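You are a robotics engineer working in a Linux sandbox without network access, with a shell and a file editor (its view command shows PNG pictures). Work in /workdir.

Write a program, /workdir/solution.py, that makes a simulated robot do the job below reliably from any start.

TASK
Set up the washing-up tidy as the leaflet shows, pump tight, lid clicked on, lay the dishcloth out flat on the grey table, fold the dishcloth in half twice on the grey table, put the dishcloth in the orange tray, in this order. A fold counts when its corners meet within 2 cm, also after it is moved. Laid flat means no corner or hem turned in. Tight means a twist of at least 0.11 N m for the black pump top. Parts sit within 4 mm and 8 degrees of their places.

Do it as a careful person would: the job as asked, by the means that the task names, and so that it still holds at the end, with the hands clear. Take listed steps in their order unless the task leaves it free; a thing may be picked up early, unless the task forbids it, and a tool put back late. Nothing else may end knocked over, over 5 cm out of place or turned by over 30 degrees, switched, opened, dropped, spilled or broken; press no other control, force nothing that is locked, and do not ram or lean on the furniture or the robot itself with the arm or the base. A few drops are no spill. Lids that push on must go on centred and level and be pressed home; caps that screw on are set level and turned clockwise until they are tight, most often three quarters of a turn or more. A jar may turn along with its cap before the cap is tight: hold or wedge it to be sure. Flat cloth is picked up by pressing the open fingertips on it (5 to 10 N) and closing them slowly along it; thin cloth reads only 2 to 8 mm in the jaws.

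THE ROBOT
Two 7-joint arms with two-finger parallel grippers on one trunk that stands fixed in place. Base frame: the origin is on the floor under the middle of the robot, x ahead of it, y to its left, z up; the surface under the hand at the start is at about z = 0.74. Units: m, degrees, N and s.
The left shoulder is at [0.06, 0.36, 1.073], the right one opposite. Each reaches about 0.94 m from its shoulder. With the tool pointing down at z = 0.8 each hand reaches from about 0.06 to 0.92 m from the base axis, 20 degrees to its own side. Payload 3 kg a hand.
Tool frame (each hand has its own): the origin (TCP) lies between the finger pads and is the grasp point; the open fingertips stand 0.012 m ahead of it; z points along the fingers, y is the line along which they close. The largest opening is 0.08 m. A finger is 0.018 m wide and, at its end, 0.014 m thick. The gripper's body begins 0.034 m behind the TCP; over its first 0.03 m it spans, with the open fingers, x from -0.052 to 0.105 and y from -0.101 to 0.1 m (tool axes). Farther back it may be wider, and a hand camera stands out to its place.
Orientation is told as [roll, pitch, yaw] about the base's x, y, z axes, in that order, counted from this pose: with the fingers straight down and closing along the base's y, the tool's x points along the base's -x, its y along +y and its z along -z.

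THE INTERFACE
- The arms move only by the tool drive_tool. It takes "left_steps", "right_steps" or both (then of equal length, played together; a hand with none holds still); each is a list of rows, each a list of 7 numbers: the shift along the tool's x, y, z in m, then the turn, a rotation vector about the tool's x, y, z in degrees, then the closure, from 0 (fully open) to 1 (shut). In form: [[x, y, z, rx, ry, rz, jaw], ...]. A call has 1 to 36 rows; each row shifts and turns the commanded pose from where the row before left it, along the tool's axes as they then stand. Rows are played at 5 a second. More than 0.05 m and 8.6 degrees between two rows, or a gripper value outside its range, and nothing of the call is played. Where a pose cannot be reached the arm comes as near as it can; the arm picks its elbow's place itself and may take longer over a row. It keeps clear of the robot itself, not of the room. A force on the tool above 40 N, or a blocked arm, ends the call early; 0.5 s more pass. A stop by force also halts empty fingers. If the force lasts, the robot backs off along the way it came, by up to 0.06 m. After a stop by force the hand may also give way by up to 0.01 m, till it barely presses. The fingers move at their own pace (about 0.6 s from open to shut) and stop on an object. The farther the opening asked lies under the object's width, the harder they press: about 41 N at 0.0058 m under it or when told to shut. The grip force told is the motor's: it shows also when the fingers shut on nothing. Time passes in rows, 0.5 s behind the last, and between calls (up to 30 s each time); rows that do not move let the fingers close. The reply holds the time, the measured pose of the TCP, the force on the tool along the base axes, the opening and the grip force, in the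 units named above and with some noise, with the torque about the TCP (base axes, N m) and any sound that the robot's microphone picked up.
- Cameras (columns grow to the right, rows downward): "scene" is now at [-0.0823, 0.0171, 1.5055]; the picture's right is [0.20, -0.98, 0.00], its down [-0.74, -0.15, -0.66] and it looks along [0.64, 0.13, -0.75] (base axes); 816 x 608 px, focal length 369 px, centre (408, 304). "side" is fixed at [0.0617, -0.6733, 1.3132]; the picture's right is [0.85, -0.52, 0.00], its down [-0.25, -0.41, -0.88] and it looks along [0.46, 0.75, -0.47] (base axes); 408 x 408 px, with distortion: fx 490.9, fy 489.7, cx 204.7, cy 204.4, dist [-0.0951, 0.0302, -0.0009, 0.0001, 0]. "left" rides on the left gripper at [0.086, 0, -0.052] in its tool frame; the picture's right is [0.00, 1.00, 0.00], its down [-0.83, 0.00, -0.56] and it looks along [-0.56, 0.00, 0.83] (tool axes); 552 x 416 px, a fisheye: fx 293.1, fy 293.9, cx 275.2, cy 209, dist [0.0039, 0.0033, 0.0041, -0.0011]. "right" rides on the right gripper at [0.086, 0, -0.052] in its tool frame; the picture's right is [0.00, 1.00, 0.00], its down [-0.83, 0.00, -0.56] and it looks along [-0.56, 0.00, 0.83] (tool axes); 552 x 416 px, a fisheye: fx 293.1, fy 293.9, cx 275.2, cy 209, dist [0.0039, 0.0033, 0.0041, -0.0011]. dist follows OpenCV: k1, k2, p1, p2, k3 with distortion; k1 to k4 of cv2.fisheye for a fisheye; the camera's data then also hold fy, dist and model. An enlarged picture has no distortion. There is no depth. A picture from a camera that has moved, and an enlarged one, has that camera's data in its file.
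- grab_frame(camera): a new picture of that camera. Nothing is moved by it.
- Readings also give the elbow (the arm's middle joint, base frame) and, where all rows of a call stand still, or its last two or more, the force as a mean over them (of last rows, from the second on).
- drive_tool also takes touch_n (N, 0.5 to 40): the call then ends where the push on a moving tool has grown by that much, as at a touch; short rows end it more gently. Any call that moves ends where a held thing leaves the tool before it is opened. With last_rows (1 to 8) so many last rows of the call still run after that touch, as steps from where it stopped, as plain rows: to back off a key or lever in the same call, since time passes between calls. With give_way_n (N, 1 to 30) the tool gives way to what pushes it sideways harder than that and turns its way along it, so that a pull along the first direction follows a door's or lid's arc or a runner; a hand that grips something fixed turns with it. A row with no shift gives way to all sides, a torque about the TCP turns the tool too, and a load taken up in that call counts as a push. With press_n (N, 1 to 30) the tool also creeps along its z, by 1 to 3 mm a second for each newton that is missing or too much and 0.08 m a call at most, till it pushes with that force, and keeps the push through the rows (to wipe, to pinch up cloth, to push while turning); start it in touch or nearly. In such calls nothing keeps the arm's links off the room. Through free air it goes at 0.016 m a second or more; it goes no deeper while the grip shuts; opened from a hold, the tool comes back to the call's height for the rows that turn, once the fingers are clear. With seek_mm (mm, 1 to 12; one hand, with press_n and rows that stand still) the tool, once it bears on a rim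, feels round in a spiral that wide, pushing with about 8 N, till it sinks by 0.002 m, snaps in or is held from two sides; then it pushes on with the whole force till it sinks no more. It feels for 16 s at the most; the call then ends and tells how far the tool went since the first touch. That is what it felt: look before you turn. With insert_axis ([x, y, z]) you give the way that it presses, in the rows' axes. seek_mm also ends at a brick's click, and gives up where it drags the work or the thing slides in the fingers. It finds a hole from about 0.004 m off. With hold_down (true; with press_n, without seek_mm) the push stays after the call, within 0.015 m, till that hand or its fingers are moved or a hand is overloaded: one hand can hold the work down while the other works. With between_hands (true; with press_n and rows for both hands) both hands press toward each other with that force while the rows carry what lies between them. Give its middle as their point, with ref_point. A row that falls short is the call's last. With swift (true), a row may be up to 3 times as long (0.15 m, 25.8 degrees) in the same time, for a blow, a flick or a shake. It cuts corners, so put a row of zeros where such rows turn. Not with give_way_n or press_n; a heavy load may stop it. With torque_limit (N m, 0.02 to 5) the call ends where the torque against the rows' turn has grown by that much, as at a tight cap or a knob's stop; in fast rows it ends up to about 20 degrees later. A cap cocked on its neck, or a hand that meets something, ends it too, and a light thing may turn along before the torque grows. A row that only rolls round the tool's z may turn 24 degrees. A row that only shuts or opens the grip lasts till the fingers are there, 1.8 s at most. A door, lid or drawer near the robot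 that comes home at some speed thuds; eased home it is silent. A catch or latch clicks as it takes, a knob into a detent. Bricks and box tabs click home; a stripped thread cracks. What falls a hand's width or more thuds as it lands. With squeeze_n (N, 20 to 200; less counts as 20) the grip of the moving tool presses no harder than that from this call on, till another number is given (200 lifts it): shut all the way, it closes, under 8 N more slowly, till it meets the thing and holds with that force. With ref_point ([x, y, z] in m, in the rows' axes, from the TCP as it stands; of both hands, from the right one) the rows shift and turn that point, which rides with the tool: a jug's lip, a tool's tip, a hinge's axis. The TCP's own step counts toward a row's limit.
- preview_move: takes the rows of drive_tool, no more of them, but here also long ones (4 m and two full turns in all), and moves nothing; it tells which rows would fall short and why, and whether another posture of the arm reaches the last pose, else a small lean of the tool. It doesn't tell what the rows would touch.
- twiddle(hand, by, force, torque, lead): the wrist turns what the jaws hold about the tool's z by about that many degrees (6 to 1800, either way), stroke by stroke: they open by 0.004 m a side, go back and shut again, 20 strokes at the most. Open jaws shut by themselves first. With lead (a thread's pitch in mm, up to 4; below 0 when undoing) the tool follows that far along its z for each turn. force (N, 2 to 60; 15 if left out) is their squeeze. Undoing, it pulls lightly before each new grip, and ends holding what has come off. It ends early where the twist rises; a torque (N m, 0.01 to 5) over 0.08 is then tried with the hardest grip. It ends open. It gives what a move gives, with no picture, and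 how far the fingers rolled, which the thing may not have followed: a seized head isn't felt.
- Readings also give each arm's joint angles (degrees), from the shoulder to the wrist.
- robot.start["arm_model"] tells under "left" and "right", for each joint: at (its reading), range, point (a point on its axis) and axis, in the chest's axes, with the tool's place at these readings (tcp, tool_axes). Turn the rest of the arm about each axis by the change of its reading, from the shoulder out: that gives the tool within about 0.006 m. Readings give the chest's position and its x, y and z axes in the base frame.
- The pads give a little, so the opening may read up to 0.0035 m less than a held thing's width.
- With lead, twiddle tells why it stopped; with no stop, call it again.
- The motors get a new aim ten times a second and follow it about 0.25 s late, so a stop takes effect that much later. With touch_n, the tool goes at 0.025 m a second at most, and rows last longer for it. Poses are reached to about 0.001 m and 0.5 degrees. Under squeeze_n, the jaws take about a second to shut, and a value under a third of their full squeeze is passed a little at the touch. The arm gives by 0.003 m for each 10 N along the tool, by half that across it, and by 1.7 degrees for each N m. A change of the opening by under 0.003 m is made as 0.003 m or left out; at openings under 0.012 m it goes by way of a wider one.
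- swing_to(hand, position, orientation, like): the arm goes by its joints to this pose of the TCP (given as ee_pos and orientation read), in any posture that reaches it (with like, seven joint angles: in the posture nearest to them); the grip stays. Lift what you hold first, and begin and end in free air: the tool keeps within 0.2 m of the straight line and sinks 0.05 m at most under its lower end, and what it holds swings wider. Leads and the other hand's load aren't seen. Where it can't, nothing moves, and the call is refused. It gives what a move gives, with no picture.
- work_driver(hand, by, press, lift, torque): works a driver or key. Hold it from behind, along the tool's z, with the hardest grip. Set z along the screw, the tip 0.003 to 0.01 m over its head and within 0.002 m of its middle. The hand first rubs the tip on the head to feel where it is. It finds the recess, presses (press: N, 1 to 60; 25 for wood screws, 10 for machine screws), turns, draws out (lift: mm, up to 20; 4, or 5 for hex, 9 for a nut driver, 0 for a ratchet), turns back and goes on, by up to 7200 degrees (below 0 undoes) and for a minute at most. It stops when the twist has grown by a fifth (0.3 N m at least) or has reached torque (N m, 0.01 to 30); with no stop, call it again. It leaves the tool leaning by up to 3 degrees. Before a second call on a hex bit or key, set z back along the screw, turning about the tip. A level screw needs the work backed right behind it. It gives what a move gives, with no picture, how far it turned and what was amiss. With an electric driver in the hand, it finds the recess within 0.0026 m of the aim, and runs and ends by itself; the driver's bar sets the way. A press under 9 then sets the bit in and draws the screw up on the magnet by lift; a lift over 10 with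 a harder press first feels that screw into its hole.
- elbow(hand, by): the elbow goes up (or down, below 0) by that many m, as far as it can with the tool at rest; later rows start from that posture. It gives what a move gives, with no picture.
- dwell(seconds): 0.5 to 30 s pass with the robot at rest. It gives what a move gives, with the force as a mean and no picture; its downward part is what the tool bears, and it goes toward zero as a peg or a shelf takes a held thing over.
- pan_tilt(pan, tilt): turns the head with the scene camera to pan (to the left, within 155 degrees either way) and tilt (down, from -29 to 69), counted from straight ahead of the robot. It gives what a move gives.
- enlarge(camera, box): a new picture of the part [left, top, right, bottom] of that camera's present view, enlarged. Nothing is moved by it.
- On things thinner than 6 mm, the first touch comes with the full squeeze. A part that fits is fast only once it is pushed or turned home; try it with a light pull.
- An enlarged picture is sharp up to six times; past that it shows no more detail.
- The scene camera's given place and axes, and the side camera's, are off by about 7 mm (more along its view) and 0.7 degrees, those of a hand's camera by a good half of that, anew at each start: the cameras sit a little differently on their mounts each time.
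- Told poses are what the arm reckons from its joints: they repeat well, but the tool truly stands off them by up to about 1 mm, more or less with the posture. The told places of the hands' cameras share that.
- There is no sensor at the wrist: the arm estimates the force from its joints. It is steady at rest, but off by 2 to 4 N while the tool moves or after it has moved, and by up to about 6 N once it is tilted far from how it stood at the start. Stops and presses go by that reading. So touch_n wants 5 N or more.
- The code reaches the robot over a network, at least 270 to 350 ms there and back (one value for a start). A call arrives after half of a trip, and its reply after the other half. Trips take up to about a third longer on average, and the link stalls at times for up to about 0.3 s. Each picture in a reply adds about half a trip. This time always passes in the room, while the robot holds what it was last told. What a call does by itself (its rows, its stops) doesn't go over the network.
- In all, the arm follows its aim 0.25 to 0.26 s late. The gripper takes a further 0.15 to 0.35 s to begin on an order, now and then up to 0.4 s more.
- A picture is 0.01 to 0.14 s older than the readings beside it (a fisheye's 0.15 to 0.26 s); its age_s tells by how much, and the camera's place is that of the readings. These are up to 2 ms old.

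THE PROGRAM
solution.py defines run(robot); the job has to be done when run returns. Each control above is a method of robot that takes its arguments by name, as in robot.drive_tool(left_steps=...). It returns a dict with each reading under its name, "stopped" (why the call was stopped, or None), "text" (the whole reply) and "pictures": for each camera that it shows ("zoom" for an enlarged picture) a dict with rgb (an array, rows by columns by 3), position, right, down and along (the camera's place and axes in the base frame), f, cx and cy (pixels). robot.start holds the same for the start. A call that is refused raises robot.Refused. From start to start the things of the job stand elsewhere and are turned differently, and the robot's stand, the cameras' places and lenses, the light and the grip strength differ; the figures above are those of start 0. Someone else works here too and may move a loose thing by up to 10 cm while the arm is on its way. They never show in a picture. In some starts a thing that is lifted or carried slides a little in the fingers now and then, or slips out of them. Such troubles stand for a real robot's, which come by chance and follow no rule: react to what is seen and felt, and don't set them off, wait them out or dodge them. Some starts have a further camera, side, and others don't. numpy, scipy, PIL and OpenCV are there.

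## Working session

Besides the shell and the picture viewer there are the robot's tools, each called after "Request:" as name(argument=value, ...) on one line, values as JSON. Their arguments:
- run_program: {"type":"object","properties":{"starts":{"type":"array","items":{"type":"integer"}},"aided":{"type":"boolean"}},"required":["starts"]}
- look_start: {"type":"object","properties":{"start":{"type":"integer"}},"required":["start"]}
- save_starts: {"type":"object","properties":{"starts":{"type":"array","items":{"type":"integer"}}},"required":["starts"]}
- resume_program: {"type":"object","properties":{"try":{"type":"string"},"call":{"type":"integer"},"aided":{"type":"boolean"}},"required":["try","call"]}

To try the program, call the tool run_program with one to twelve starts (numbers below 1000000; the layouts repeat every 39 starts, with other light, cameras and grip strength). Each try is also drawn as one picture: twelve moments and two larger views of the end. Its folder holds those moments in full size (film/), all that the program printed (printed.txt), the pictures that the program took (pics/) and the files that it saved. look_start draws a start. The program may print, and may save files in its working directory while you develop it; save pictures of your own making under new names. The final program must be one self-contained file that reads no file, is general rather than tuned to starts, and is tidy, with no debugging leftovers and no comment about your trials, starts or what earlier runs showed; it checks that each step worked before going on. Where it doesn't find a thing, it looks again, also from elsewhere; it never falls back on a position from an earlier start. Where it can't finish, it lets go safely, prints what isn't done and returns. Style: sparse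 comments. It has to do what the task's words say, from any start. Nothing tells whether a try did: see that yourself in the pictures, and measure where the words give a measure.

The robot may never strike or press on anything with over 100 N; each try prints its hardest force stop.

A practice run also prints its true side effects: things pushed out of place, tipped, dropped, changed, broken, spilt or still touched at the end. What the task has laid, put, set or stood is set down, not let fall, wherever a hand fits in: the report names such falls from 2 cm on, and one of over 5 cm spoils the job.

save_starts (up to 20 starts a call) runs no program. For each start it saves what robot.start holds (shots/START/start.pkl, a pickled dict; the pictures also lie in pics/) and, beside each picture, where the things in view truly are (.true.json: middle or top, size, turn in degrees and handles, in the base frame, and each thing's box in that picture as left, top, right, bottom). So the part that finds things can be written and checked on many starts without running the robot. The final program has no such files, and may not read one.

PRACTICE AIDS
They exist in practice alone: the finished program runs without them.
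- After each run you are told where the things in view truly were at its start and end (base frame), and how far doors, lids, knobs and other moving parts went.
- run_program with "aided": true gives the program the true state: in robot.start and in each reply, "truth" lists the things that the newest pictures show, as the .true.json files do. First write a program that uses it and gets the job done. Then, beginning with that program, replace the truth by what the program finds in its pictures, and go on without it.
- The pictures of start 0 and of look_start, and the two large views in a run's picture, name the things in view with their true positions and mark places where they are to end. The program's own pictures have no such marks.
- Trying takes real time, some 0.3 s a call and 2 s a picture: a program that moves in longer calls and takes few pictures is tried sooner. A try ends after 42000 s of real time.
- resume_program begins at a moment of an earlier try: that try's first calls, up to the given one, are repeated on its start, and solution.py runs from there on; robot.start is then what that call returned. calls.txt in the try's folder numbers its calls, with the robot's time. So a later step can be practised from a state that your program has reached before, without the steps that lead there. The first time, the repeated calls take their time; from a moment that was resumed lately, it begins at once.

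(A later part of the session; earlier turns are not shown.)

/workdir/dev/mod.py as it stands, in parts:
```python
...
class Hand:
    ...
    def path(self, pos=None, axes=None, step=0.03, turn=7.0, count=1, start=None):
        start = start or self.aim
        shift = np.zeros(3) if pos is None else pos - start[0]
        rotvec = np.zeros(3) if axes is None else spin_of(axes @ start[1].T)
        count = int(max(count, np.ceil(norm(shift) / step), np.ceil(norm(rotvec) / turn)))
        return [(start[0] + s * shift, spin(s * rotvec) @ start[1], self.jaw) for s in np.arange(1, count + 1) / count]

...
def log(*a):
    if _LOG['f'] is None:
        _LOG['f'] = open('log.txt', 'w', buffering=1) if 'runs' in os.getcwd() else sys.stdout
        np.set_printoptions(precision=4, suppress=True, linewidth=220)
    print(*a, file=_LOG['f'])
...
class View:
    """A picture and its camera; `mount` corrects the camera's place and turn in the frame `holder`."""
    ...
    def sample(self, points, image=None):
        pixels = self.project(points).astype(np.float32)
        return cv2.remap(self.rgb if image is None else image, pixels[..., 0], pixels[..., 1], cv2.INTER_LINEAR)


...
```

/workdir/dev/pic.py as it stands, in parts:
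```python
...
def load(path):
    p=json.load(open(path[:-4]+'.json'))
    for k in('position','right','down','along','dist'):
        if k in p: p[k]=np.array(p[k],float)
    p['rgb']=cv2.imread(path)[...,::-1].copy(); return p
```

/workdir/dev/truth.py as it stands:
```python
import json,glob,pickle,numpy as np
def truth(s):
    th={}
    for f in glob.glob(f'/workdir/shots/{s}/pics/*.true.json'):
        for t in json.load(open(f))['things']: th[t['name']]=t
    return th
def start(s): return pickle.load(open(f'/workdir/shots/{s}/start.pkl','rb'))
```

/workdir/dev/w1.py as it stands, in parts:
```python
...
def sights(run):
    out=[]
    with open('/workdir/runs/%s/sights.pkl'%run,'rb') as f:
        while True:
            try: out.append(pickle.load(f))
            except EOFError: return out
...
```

```bash
cd /workdir; cat src/e_sheet.py; cat dev/devhead.py; for r in runs/01[2-9]_start0 runs/02[0-5]_*; do echo "== $(basename $r) $(ls $r | tr '\n' ' ' | cut -c1-80)"; done
```

```text
# ---------------------------------------------------------------- seeing the cloth

# The cloth's own frame has x along a short hem and y along a long one; corners are numbered anticlockwise.
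CLOTH = vec(0.275, 0.33)
CORNERS = np.array([(0, 0), (1, 0), (1, 1), (0, 1)]) * CLOTH
Tip = namedtuple('Tip', 'pos inward fill misfit')


def soft(depth):
    return np.clip(depth / 0.003 + 0.5, 0, 1)


def plaid(points):
    """Greenness of the cloth at points of its own frame: 1 in the checks, 0 beside it."""
    inside = soft(CLOTH / 2 - np.abs(points - CLOTH / 2)).prod(-1)
    check = soft(np.abs(wrap(points - (0.002, 0.0313), vec(0.0346, 0.0341))) - 0.0037).prod(-1)
    return (inside * (0.26 + 0.74 * check)).astype(np.float32)


def patch(number, along, inward):
    """The pattern on a grid that is counted from one of the corners."""
    return plaid(CORNERS[number] + along[:, None, None] * heading(90 * number)[:2] + inward[:, None] * heading(90 * number + 90)[:2])


def sides_of(quad):
    return norm(np.roll(quad, -1, 0) - quad)


def matched(quad, model):
    """The same corners, in the order of the model's."""
    return min((np.roll(quad, n, 0) for n in range(4)), key=lambda q: norm(q - q.mean(0) - model + model.mean(0)).sum())


class Outline:
    """The cloth as seen from above, in a level picture of 1 mm pixels."""
    STEP = 0.001

    def __init__(self, view, centre):
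        self.grid = ground_grid(at_height(centre, TABLE + 0.003), 0.3, self.STEP)
        self.image = view.sample(self.grid)  #DEV
        red, green, blue = np.log(cv2.GaussianBlur(view.sample(self.grid), (0, 0), 0.9) + 6).transpose(2, 0, 1)
        tint, warmth = green - (red + blue) / 2, green - red
        grey = (np.abs(tint - 0.015) < 0.05) & (np.abs(warmth) < 0.25) & (green > 3.5)
        if grey.any():
            tint, warmth = tint - np.median(tint[grey]), warmth - np.median(warmth[grey])
        checks = cv2.morphologyEx(((tint > 0.17) & (warmth > 0.15)).astype(np.uint8), cv2.MORPH_OPEN, disc(1))
        if checks.sum() < 2000:
            raise Trouble('the dishcloth is not in view')
        mask = cv2.dilate(checks, disc(10)) & (tint > 0.05) & (warmth > 0.03)
        mask = cv2.morphologyEx(cv2.morphologyEx(mask, cv2.MORPH_CLOSE, disc(4)), cv2.MORPH_OPEN, disc(2))
        contour = max(cv2.findContours(mask, cv2.RETR_EXTERNAL, cv2.CHAIN_APPROX_NONE)[0], key=cv2.contourArea)
        self.mask = cv2.drawContours(np.zeros_like(mask), [contour], 0, 1, -1)
        self.green = (np.clip(tint / np.median(tint[checks > 0]), 0, 1) * cv2.dilate(self.mask, disc(3))).astype(np.float32)
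        self.index = contour[:, 0, 1], contour[:, 0, 0]
        self.edge = self.grid[self.index]
        self.share = self.mask.sum() * self.STEP ** 2 / CLOTH.prod()
        self.centre = self.grid[self.mask > 0].mean(0)
        self.whole = view.shows(self.edge) and 0 < contour.min() and contour.max() < len(mask) - 1

    def at(self, points):
        pixels = ((self.grid[0, 0] - points) / self.STEP).astype(np.float32)
        return cv2.remap(self.green, pixels[..., 1], pixels[..., 0], cv2.INTER_LINEAR)

    def spheres(self):
        return balls(self.grid[::25, ::25][self.mask[::25, ::25] > 0] + 0.008 * UP, 0.02)

    def corner(self, pos, inward):
        """How unlike a corner of the cloth this place is, and the place and bisector that fit best."""
        line, search = np.arange(-10, 53) * self.STEP, np.arange(-20, 59) * self.STEP
        weight = (1 / (1 + (np.hypot(*np.meshgrid(line, line)) / 0.05) ** 4)).astype(np.float32)
        patches = [patch(number, line, line) for number in range(4)]
        found = []
        for angle in inward + np.arange(-24, 25, 3):
            a, b = heading(angle - 45), heading(angle + 45)
            seen = self.at(pos + search[:, None, None] * a + search[None, :, None] * b)
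            for pattern in patches + [p.T.copy() for p in patches]:
                misfit, _, (j, i), _ = cv2.minMaxLoc(cv2.matchTemplate(seen, pattern, cv2.TM_SQDIFF, mask=weight))
                found.append((np.sqrt(max(misfit, 0) / (weight ** 2).sum()), pos + (search[i] - line[0]) * a + (search[j] - line[0]) * b, angle))
        return min(found, key=lambda f: f[0])

    def tips(self):
        kernel = disc(20).astype(np.float32)
        fill = cv2.filter2D(self.mask.astype(np.float32), -1, kernel / kernel.sum())[self.index]
        tips = []
        for i in np.flatnonzero((fill <= ndimage.minimum_filter1d(fill, 31, mode='wrap')) & (fill < 0.44)):
            pos = self.edge[i]
            if all(norm(pos - tip.pos) > 0.015 for tip in tips):
                inward = bearing(self.grid[(self.mask > 0) & (norm(self.grid - pos) < 0.025)].mean(0) - pos)
                misfit, *fitted = self.corner(pos, inward)
                tips.append(Tip(*(fitted if misfit < 0.2 else (pos, inward)), fill[i], misfit))
        return tips

    def border(self):
        """The outline in even steps, anticlockwise, with its direction and how unlike a hem the cloth is there."""
        smooth = ndimage.gaussian_filter1d(self.edge, 4, axis=0, mode='wrap')
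        smooth = smooth[::1 if np.cross(smooth, np.roll(smooth, -1, 0))[:, 2].sum() > 0 else -1]
        along = np.r_[0, np.cumsum(norm(np.diff(smooth, axis=0)))]
        line = np.stack([np.interp(np.arange(0, along[-1], self.STEP), along, c) for c in smooth.T], -1)
        ahead = unit(ndimage.gaussian_filter1d(line, 7, axis=0, order=1, mode='wrap'))
        strip = line[:, None] + np.arange(-11, 44)[:, None] * self.STEP * np.cross(UP, ahead)[:, None]
        seen = self.at(np.pad(strip, ((20, 19), (0, 0), (0, 0)), mode='wrap'))
        patterns = [patch(number, np.arange(first, first + 40) * self.STEP, np.arange(-6, 38) * self.STEP)
                    for number in range(4) for first in range(100, 134, 2)]
        misfit = np.min([cv2.matchTemplate(seen, pattern, cv2.TM_SQDIFF).min(1) for pattern in patterns], 0)
        return line, ahead, np.sqrt(np.maximum(misfit, 0) / patterns[0].size)

    def hems(self):
        """Pairs of tips, clockwise, that may be the two ends of one hem, the likeliest first."""
        tips, (line, ahead, misfit) = self.tips(), self.border()
        places = np.array([norm(line - tip.pos).argmin() for tip in tips])
        dents = np.maximum(wrap(bearing(ahead) - bearing(np.roll(ahead, -1, 0))), 0) / 100
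        pairs = []
        for first, place in zip(tips, places):
            steps = (places - place) % len(line)
            for second, count in zip(tips, steps):
                if 150 < count < 380 and norm(first.pos - second.pos) > 0.125:
                    arc = np.arange(place + 20, place + count - 20) % len(line)
                    kinks = sum(0.44 - tip.fill for tip, n in zip(tips, steps) if 15 < n < count - 15)
                    ends = np.sort([(tip.misfit, tip.fill) for tip in (first, second)], 0) * [(3, 3), (5, 22)]
                    score = 13 - ends.sum() - 12 * np.minimum(misfit[arc], 0.3).mean() - dents[arc].sum() - 3 * kinks - 0.023 * max(250 - count, 0)
                    pairs.append((score, second, first))
        return [pair[1:] for pair in sorted(pairs, key=lambda pair: -pair[0])]

    def quad(self):
        """Where straight lines fitted to the four sides meet: near left, near right, far right, far left."""
        rect = cv2.boxPoints(cv2.minAreaRect((self.edge[:, :2] * 1000).astype(np.float32))) / 1000
        lines = []
        for a, b in zip(rect, np.roll(rect, -1, 0)):
            along = unit(b - a)
            out = vec(along[1], -along[0])
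            s, d = (self.edge[:, :2] - a) @ along / norm(b - a), (self.edge[:, :2] - a) @ out
            side = (s > 0.15) & (s < 0.85) & (np.abs(d) < 0.04)
            slope, offset = np.polyfit(s[side], d[side], 1) if side.sum() > 20 else (0, 0)
            lines.append((a + offset * out, b - a + slope * out))
        quad = np.array([vec(p + u * np.linalg.solve(np.c_[u, -v], q - p)[0], TABLE) for (p, u), (q, v) in zip(lines, lines[1:] + lines[:1])])
        quad = quad[np.argsort(bearing(quad - quad.mean(0)))]
        return np.roll(quad, -(np.roll(quad, -1, 0) - quad)[:, 1].argmin(), 0)

    def near_side(self):
        """The quad, narrowed to where its near side really is straight."""
        quad = self.quad()
        along = unit(quad[1] - quad[0])
        offsets = self.edge - quad[0]
        reach = (offsets @ along)[np.abs(offsets @ np.cross(UP, along)) < 0.008]
        return np.clip([reach.min(initial=1), reach.max(initial=0)], 0, sides_of(quad)[0])

    def flaw(self):
        """The worst of the signs that the cloth is not flat, each as a share of what passes."""
        quad, (line, _, misfit) = self.quad(), self.border()
        inward = bearing(unit(np.roll(quad, 1, 0) - quad) + unit(np.roll(quad, -1, 0) - quad))
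        signs = [(1 - self.share) / 0.05, np.abs(np.sort(sides_of(quad)) - np.repeat(CLOTH, 2)).max() / 0.008,
                 misfit[norm(line[:, None] - quad).min(1) > 0.035].max() / 0.23, *(self.corner(*c)[0] / 0.15 for c in zip(quad, inward))]
        log('   flaws', np.round(signs, 2), np.round(sides_of(quad) * 1000))  #DEV
        return max(signs)
import os, sys, time, pickle
_LOG = {'f': None, 't0': time.time(), 'n': 0, 'truth': {}, 'rec': []}
def log(*a):
    if _LOG['f'] is None:
        _LOG['f'] = open('log.txt', 'w', buffering=1) if 'runs' in os.getcwd() else sys.stdout
        np.set_printoptions(precision=4, suppress=True, linewidth=220)
    print(*a, file=_LOG['f'])
def start_no():
    return int(os.getcwd().split('start')[-1].split('_')[0])
def trace(body, control, arguments, reply):
    _LOG['n'] += 1
    for t in reply.get('truth', []) or []:
        _LOG['truth'][t['name']] = t
    opts = {k: (np.round(v, 3).tolist() if isinstance(v, (list, float)) else v) for k, v in arguments.items() if not k.endswith('_steps') and k not in ('like', 'position', 'orientation', 'hand', 'insert_axis')}
    hands = [h for h in (body.left, body.right) if h.name + '_steps' in arguments or arguments.get('hand') == h.name]
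    n = [len(v) for k, v in arguments.items() if k.endswith('_steps')][:1]
    known = ('stopped', 'text', 't', 'chest position', 'chest axes', 'head pan, tilt', 'pictures', 'truth', 'taken')
    extra = {k: v for k, v in reply.items() if k not in known and not k.startswith(('left', 'right', 'stopped'))}
    s = ' '.join('%s%s o%s F%s T%s g%.4f' % (h.name[0].upper(), h.pos.tolist(), reply[h.name + '_orientation'], h.force.tolist(), np.round(h.torque, 2).tolist(), h.gap) for h in hands if h.name + '_ee_pos' in reply)
    extra.update({k[-10:]: v for k, v in reply.items() if k.endswith('mean force') and any(k.startswith(h.name) for h in hands) and 'press_n' in arguments})
    log('  #%d t%.1f %s%s %s %s %s %s' % (_LOG['n'], reply.get('t', -1), control[:5], n or '', opts or '', s.replace(', ', ','), 'STOP:' + reply['stopped'].split('; the comm')[0].replace('stopped in ', '').replace('the force on the tool changed by as much as was asked', 'touch') if reply.get('stopped') else '', extra or ''))
    _LOG['rec'].append((control, arguments, {k: v for k, v in reply.items() if k != 'pictures'}))
    if 'runs' in os.getcwd():
        with open('rec.pkl', 'ab') as f: pickle.dump(_LOG['rec'][-1], f)
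    if reply.get('t', 0) > _LOG.get('cap', 1e9): raise TimeoutError('cap')
def resumed(robot):
    """Fills in what a resumed start lacks; tells whether this is a resumed run."""
    if 'arm_model' in robot.start and robot.start.get('t', 0) == 0: return False
    s = pickle.load(open('/workdir/shots/0/start.pkl', 'rb'))
    log('resumed with', [k for k in robot.start if not k.startswith(('left', 'right'))])
    robot.start.setdefault('arm_model', s['arm_model'])
    return True
== 013_start0 calls.txt film.png log.txt printed.txt rec.pkl solution.py top01.png top02.png t
== 014_start0 calls.txt film.png log.txt printed.txt rec.pkl solution.py top01.png top02.png t
== 015_start0 calls.txt film.png log.txt printed.txt rec.pkl solution.py top01.png top02.png t
== 016_start0 calls.txt film.png log.txt printed.txt rec.pkl solution.py top01.png top02.png t
== 017_start0 calls.txt film.png log.txt printed.txt rec.pkl solution.py top01.png top02.png t
== 018_start0 calls.txt film.png log.txt printed.txt rec.pkl solution.py top01.png top02.png 
== 019_start0 calls.txt film.png log.txt printed.txt rec.pkl solution.py top01.png top02.png 
== 020_start0 calls.txt film.png log.txt printed.txt rec.pkl solution.py top01.png 
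== 021_start0 calls.txt film.png log.txt printed.txt rec.pkl solution.py top01.png 
== 022_start0 calls.txt film.png log.txt printed.txt rec.pkl solution.py top01.png top02.png t
== 023_start0 calls.txt film.png log.txt printed.txt rec.pkl solution.py top01.png top02.png t
== 024_start0 calls.txt film.png log.txt printed.txt rec.pkl solution.py top01.png top02.png t
== 025_start0 calls.txt film.png log.txt printed.txt rec.pkl solution.py top01.png top02.png t
```

```bash
cd /workdir; for n in 017 018 019 020 021 022 023 024; do echo "== $n"; cut -c1-150 runs/${n}_start0/printed.txt | head -22; done; grep -n "def fold\|def pinch\|def flap\|def nip" runs/01[789]_start0/solution.py runs/02[01]_start0/solution.py
```

```text
== 017
flat         open 0.98 top  9 ( 440  111   1) ( 452 -164   1) ( 778 -142   3) ( 772  122   1) | 03 332 12 327 01 275 32 264 max 429
held 0.0037 0.003
pinched      open 0.83 top 18 ( 469  112   1) ( 482 -165   1) ( 752 -151   2) ( 745  121   1) | 03 276 12 270 01 277 32 272 max 389
hang         open 0.09 top 219 ( 347  112  62) ( 331 -159  62) ( 342 -164  80) ( 348  108  62) | 03 4 12 22 01 271 32 273 max 277
laid         open 0.47 top 26 ( 444  115   6) ( 440 -160   1) ( 458 -166   1) ( 445  110   1) | 03 7 12 19 01 275 32 276 max 281
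free         open 0.49 top 26 ( 444  116   6) ( 443 -161   1) ( 458 -165   1) ( 445  110   1) | 03 8 12 16 01 277 32 275 max 281
ironed       open 0.48 top 18 ( 448  113   6) ( 444 -163   2) ( 460 -168   1) ( 449  107   1) | 03 8 12 17 01 276 32 275 max 281
held 0.003
pinched      open 0.40 top 38 ( 451   87   7) ( 447 -136   4) ( 461 -150   1) ( 452   83   1) | 03 7 12 20 01 223 32 233 max 237
hang         open 0.10 top 204 ( 479  -26  52) ( 465  -46  57) ( 477  -56  32) ( 485  -33  55) | 03 10 12 29 01 25 32 33 max 36
laid         open 0.24 top 39 ( 448  -54  13) ( 446  -68   1) ( 468  -31   2) ( 457  -55   9) | 03 10 12 43 01 19 32 27 max 43
free         open 0.26 top 30 ( 449  -55  13) ( 446  -69   1) ( 468  -32   2) ( 457  -56  10) | 03 9 12 43 01 19 32 28 max 43
== 018
variant 0 began 16:58:29
flat         open 0.98 top  9 ( 440  111   1) ( 452 -164   1) ( 778 -142   3) ( 772  122   1) | 03 332 12 327 01 275 32 264 max 429
   held [0.0131, 0.0124]
pinched      open 0.81 top 28 ( 473  111   1) ( 487 -164   1) ( 756 -145   3) ( 742  124   1) | 03 269 12 270 01 275 32 269 max 385
hang         open 0.82 top 27 ( 472  110   1) ( 486 -164   2) ( 756 -145   3) ( 744  124   1) | 03 272 12 271 01 274 32 269 max 387
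free         open 0.81 top 28 ( 497  123   1) ( 483 -153   1) ( 757 -150   3) ( 761  115   1) | 03 264 12 274 01 276 32 265 max 386
drag [0.274 0.003 0.   ]
dragged      open 0.58 top 29 ( 561  -89   1) ( 762 -163   2) ( 824 -107   2) ( 737  142   1) | 03 290 12 84 01 214 32 264 max 306
   held [0.0037]
pinched      open 0.54 top 34 ( 557  -87   1) ( 765 -166   1) ( 814  -87   1) ( 750  129   1) | 03 290 12 93 01 222 32 225 max 295
hang         open 0.17 top 225 ( 675    7   1) ( 787  -71   1) ( 794   10 107) ( 773    3  50) | 03 110 12 134 01 136 32 61 max 159
laid         open 0.21 top 58 ( 641  -55   1) ( 785  -90   1) ( 816  -67  13) ( 719  -30   1) | 03 82 12 40 01 148 32 105 max 176
free         open 0.23 top 58 ( 641  -54   1) ( 785  -91   1) ( 818  -70  12) ( 721  -29   1) | 03 84 12 41 01 149 32 106 max 178
drag [ 0.144 -0.037  0.   ]
dragged      open 0.18 top 56 ( 777  -63   1) ( 869 -112   1) ( 883  -98  28) ( 863  -73  11) | 03 87 12 33 01 104 32 36 max 115
ended 17:07:45
== 019
variant 1 began 17:08:27
flat         open 0.98 top  9 ( 440  111   1) ( 452 -164   1) ( 778 -142   3) ( 772  122   1) | 03 332 12 327 01 275 32 264 max 429
   held [0.0028, 0.0023]
pinched      open 0.67 top 42 ( 500  115   1) ( 509 -161   1) ( 732 -143   3) ( 715  125   1) | 03 215 12 224 01 276 32 269 max 352
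hang         open 0.10 top 243 ( 333  117  92) ( 322 -156  89) ( 343 -148  79) ( 336  123  92) | 03 7 12 25 01 273 32 271 max 279
free         open 0.50 top 15 ( 473  117   7) ( 470 -158   6) ( 465 -153   1) ( 474  122   4) | 03 6 12 9 01 275 32 275 max 280
drag [-0.012  0.     0.   ]
dragged      open 0.51 top 16 ( 473  118   7) ( 458 -157   5) ( 453 -151   1) ( 474  123   4) | 03 6 12 9 01 275 32 275 max 280
   held [0.0046]
pinched      open 0.33 top 48 ( 464   60   8) ( 459  -97  10) ( 455  -94   4) ( 463   67   6) | 03 7 12 8 01 157 32 161 max 164
hang         open 0.10 top 245 ( 455  -14 121) ( 462  -41 119) ( 458  -29 118) ( 465  -13 104) | 03 20 12 13 01 28 32 22 max 32
laid         open 0.21 top 61 ( 450  -88   6) ( 460 -101   1) ( 455  -86   1) ( 460  -69   8) | 03 22 12 16 01 17 32 19 max 33
free         open 0.26 top 28 ( 447  -88   6) ( 457 -101   1) ( 452  -86   1) ( 456  -69   7) | 03 21 12 16 01 17 32 18 max 33
drag [ 0.01  -0.013  0.   ]
dragged      open 0.26 top 28 ( 456 -101   6) ( 466 -114   1) ( 460 -100   1) ( 464  -82   6) | 03 21 12 15 01 17 32 19 max 32
ended 17:21:53
== 020
variant (0.01, 0.125) [(0.058, 9, 0)]
fold1        open 0.50 top 15 ( 473  117   7) ( 470 -158   6) ( 465 -153   1) ( 474  122   4) | 03 6 12 9 01 275 32 275 max 280
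costs [np.float64(7.6), np.float64(8.8)]
{'left': ([0.48, -0.018, 0.74], (np.float64(90.0), np.float64(0.0), np.float64(15.0), 15)), 'right': ([0.595, -0.021, 0.74], (np.float64(-90.0), np.fl
   held [0.0083, 0.0055]
pinched      open 0.41 top 25 ( 472   91   8) ( 474 -136   4) ( 469 -132   1) ( 475  100   5) | 03 10 12 7 01 227 32 232 max 236
hang         open 0.10 top 177 ( 476  108  45) ( 476   85  41) ( 471   93  31) ( 479  109  31) | 03 14 12 14 01 23 32 18 max 26
laid         open 0.23 top 32 ( 475    4   9) ( 473  -12   1) ( 473   13   1) ( 479   17   7) | 03 14 12 25 01 18 32 9 max 30
free         open 0.27 top 26 ( 472    3   7) ( 472  -11   1) ( 474   13   1) ( 480   18   7) | 03 17 12 24 01 15 32 10 max 31
ended 17:38:17
== 021
fold2        open 0.27 top 26 ( 472    3   7) ( 472  -11   1) ( 474   13   1) ( 480   18   7) | 03 17 12 24 01 15 32 10 max 31
pushed       open 0.26 top 26 ( 471   -3  14) ( 471  -16   1) ( 474    2   1) ( 481    2   8) | 03 13 12 18 01 18 32 10 max 22
backed       open 0.26 top 26 ( 470   -2  12) ( 472  -15   1) ( 474    6   1) ( 479   11   9) | 03 16 12 21 01 17 32 11 max 28
pushed       open 0.26 top 26 ( 469  -10  16) ( 470  -22   1) ( 473   -3   1) ( 480   -3   9) | 03 15 12 19 01 19 32 11 max 23
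backed       open 0.26 top 26 ( 468   -9  12) ( 470  -21   1) ( 472   -1   1) ( 477    4   9) | 03 16 12 20 01 16 32 11 max 27
later        open 0.26 top 26 ( 468   -9  12) ( 470  -21   1) ( 472   -1   1) ( 477    4   9) | 03 16 12 20 01 16 32 11 max 27
ended 17:46:57
== 022
fold1        open 0.50 top 15 ( 473  117   7) ( 470 -158   6) ( 465 -153   1) ( 474  122   4) | 03 6 12 9 01 275 32 275 max 280
gathered     open 0.44 top 30 ( 456   80   8) ( 450 -124   3) ( 447 -117   1) ( 456   86   5) | 03 7 12 8 01 204 32 203 max 210
raised       open 0.45 top 36 ( 456   84   7) ( 450 -128   5) ( 447 -121   1) ( 456   90   4) | 03 7 12 9 01 212 32 211 max 218
shut         open 0.43 top 37 ( 444   69   4) ( 447 -118   5) ( 445 -116   1) ( 446   74   1) | 03 6 12 5 01 187 32 190 max 192
lifted       open 0.38 top 76 ( 436   51   7) ( 441  -95   4) ( 438  -92   1) ( 436   52   2) | 03 5 12 5 01 146 32 144 max 147
reopened     open 0.41 top 47 ( 439   62   7) ( 444 -107   6) ( 441 -104   1) ( 439   63   3) | 03 4 12 7 01 169 32 167 max 170
shut         open 0.40 top 52 ( 434   49   7) ( 437  -95   7) ( 435  -95   1) ( 438   61   4) | 03 13 12 6 01 144 32 156 max 156
hang         open 0.11 top 231 ( 435  -23 111) ( 441  -46 108) ( 437  -35 103) ( 447  -22  95) | 03 20 12 13 01 24 32 18 max 28
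ended 17:57:33
== 023
fold1        open 0.50 top 15 ( 473  117   7) ( 470 -158   6) ( 465 -153   1) ( 474  122   4) | 03 6 12 9 01 275 32 275 max 280
{'left': ([0.49, -0.018, 0.74], array([90.,  0., 15., 15.])), 'right': ([0.595, -0.021, 0.74], array([-90.,   0., -15., -15.]))}
shut      top  36  x [-21. -25. -12. -20.] y [-112. -108.  108.   96.] z [4. 1. 4. 6.] max 220 gaps [0.0055, 0.0032]
hang      top 152  x [-9. -5.  1. -9.] y [-25. -11.   1.   5.] z [ 5.  1.  1. 10.] max 30 gaps [0.0051, 0.0032]
at60      top  71  x [-21. -23. -11. -18.] y [ 91.  94. 107.  97.] z [ 1.  3.  7. 10.] max 20 gaps [0.0051, 0.0032]
at38      top  50  x [-24. -25. -12. -19.] y [ 99. 102. 112. 101.] z [ 1.  3.  9. 11.] max 19 gaps [0.0051, 0.0032]
at22      top  38  x [-19. -20.  -7. -19.] y [109. 112. 120. 104.] z [1. 3. 9. 7.] max 20 gaps [0.0057, 0.0035]
opened    top  37  x [-19. -21.  -8. -19.] y [108. 112. 120. 105.] z [1. 3. 9. 8.] max 19 gaps [0.0297, 0.0304]
free      top  29  x [-19. -21.  -7. -19.] y [128. 132. 140. 125.] z [1. 3. 8. 7.] max 19 gaps [0.0297, 0.0304]
regrip    top  28  x [-20. -22.  -8. -22.] y [114. 116. 119. 101.] z [ 1.  3. 11.  8.] max 23 gaps [0.0044, 0.006]
hang      top 121  x [-47. -50. -43. -40.] y [62. 62. 42. 27.] z [ 1.  3. 13. 26.] max 44 gaps [0.003, 0.0]
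at20      top  36  x [-52. -60. -44. -48.] y [ 83. 100.  95.  81.] z [ 1.  1. 27. 17.] max 31 gaps [0.003, 0.0]
free      top  28  x [-55. -63. -51. -57.] y [77. 94. 98. 79.] z [ 1.  1. 22. 10.] max 30 gaps [0.0299, 0.0299]
ended 18:13:01
== 024
flat         open 0.98 top  9 ( 440  111   1) ( 452 -164   1) ( 778 -142   3) ( 772  122   1) | 03 332 12 327 01 275 32 264 max 429
slid         open 0.95 top  8 ( 375  137 -14) ( 369 -138 -12) ( 697 -133   3) ( 701  131   1) | 03 326 12 328 01 275 32 264 max 427
fold1 [array([  38.,    9.,   -1.,  151., -115.,   22.,   58.]), array([  38.,    8.,   -1.,  152., -115.,   22.,   58.])] cost 3.8 {'left': (-90, 0, 
under        open 0.95 top  8 ( 377  138 -13) ( 370 -138 -12) ( 697 -133   3) ( 701  131   1) | 03 324 12 327 01 276 32 264 max 427
raised       open 0.96 top 39 ( 380  133  25) ( 383 -128  39) ( 697 -133   3) ( 701  131   1) | 03 322 12 316 01 261 32 264 max 414
shut         open 0.96 top 33 ( 379  130  30) ( 374 -127  33) ( 692 -136   2) ( 697  132   1) | 03 319 12 320 01 257 32 268 max 415
   gaps [0.0021, 0.0021]
top          open 0.57 top 153 ( 538  127 152) ( 532 -125 153) ( 692 -136   3) ( 697  132   1) | 03 219 12 220 01 252 32 268 max 341
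end          open 0.50 top 45 ( 687  124  43) ( 683 -123  45) ( 692 -136   2) ( 705  130   1) | 03 46 12 46 01 247 32 266 max 266
free         open 0.51 top 12 ( 706  131   7) ( 698 -138   2) ( 693 -136   1) ( 705  131   3) | 03 4 12 5 01 269 32 267 max 269
turned       open 0.50 top  9 ( 639  -78   6) ( 371  -84 -11) ( 377  -79 -13) ( 639  -76   3) | 03 4 12 8 01 269 32 263 max 269
fold2 [array([ 46.,  15.,  -0., 143., -98.,  25.,  49.])] cost 0.6 {'right': (90, 0, 35)}
under        open 0.50 top  9 ( 639  -78   6) ( 371  -82 -12) ( 377  -78 -14) ( 639  -76   3) | 03 4 12 7 01 269 32 263 max 269
raised       open 0.49 top 35 ( 639  -78   6) ( 372  -64   5) ( 373  -59   3) ( 639  -76   3) | 03 4 12 5 01 267 32 267 max 267
shut         open 0.46 top 33 ( 625  -83   7) ( 357  -63   9) ( 370  -66  -5) ( 626  -81   3) | 03 5 12 19 01 269 32 257 max 270
   gaps [0.0035]
top          open 0.27 top 131 ( 624  -83   7) ( 478  -64 123) ( 482  -69 103) ( 625  -81   3) | 03 5 12 21 01 187 32 175 max 191
end          open 0.22 top 60 ( 624  -83   6) ( 609  -66  60) ( 601  -70  37) ( 625  -81   3) | 03 4 12 25 01 59 32 43 max 61
free         open 0.28 top 17 ( 624  -84   5) ( 670  -78   1) ( 665  -77   7) ( 625  -83   3) | 03 2 12 8 01 47 32 41 max 47
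ended 18:40:57
runs/017_start0/solution.py:975:    def pinch(self, pinches, holds, force=7):
runs/018_start0/solution.py:975:    def pinch(self, pinches, holds, force=7):
runs/019_start0/solution.py:975:    def pinch(self, pinches, holds, force=7):
runs/020_start0/solution.py:975:    def pinch(self, pinches, holds, force=7):
runs/021_start0/solution.py:975:    def pinch(self, pinches, holds, force=7):
```

```bash
cd /workdir; for r in runs/05[24]_start*; do grep -a "^edges" $r/log.txt | tail -1; done | sort | awk '{printf "%s/%s ",$2,$3}'; echo
python3 - <<'E'
import sys; sys.path.insert(0,'/workdir/dev')
from fake import *
import glob,pickle
for f in sorted(glob.glob('/workdir/runs/05[124]_start*/sights.pkl'))[:40]:
    K=[]
    with open(f,'rb') as h:
        with suppress(EOFError):
            while len(K)<6: K.append(pickle.load(h))
    k=K[0]; p=dict(k['picture']); p['rgb']=cv2.imdecode(p['rgb'],1); v=View(p,k['holder'],K[-1]['mount'])
    if K[-1]['edges'][0]>0.31: continue
    xs=np.arange(0.12,0.33,0.0005); P=np.stack(np.meshgrid(xs,np.linspace(.15,.4,40),[.74],indexing='ij'),-1)[:,:,0]
    L=np.median(np.log(v.sample(P).mean(-1)+4),1); d=ndimage.gaussian_filter1d(L,1.5,order=1)
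    pk=np.flatnonzero((np.abs(d)==ndimage.maximum_filter1d(np.abs(d),9))&(np.abs(d)>0.06))
    print(f.split('/')[3], ' '.join('%.4f(%.2f)'%(xs[i],d[i]) for i in pk))
E
```

```text
0.2405/0.5990 0.2425/0.6000 0.2900/0.5485 0.2900/0.5490 0.2900/0.5495 0.2900/0.5500 0.2905/0.5490 0.2910/0.5505 0.2915/0.5485 0.2920/0.5985 0.3395/0.5490 0.3405/0.5980 0.3410/0.5985 0.3415/0.5990 0.3885/0.5480 0.3890/0.6010 0.3900/0.5490 0.3905/0.6495 0.3910/0.5985 0.3910/0.6500 0.3920/0.5995 0.3925/0.6495 0.4385/0.5495 0.4395/0.5490 
051_start4066 0.1600(-0.16) 0.1965(0.31) 0.2895(0.16)
051_start4071 0.1605(-0.13) 0.1955(0.24) 0.2895(0.20)
051_start4073 0.1625(-0.23) 0.1985(0.35) 0.2915(0.14)
051_start4096 0.1620(-0.16) 0.1970(0.28) 0.2905(0.21)
051_start4098 0.1610(-0.14) 0.1970(0.23) 0.2900(0.19)
051_start4103 0.1600(-0.16) 0.1965(0.30) 0.2395(0.12)
051_start4110 0.1620(-0.13) 0.1980(0.23) 0.2910(0.14)
052_start275 0.1605(-0.13) 0.1965(0.24) 0.2900(0.15)
052_start281 0.1615(-0.15) 0.1970(0.24) 0.2405(0.16)
052_start283 0.1635(-0.15) 0.1990(0.28) 0.2920(0.15)
052_start288 0.1620(-0.13) 0.1980(0.27) 0.2905(0.17)
052_start290 0.1610(-0.15) 0.1960(0.27) 0.2900(0.14)
054_start313 0.1610(-0.18) 0.1965(0.32) 0.2900(0.19)
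054_start315 0.1615(-0.16) 0.1970(0.25) 0.2905(0.18)
054_start320 0.1640(-0.13) 0.1990(0.22) 0.2425(0.14)
054_start323 0.1605(-0.14) 0.1955(0.29) 0.2895(0.19)
054_start330 0.1620(-0.10) 0.1975(0.22) 0.2905(0.12)
```

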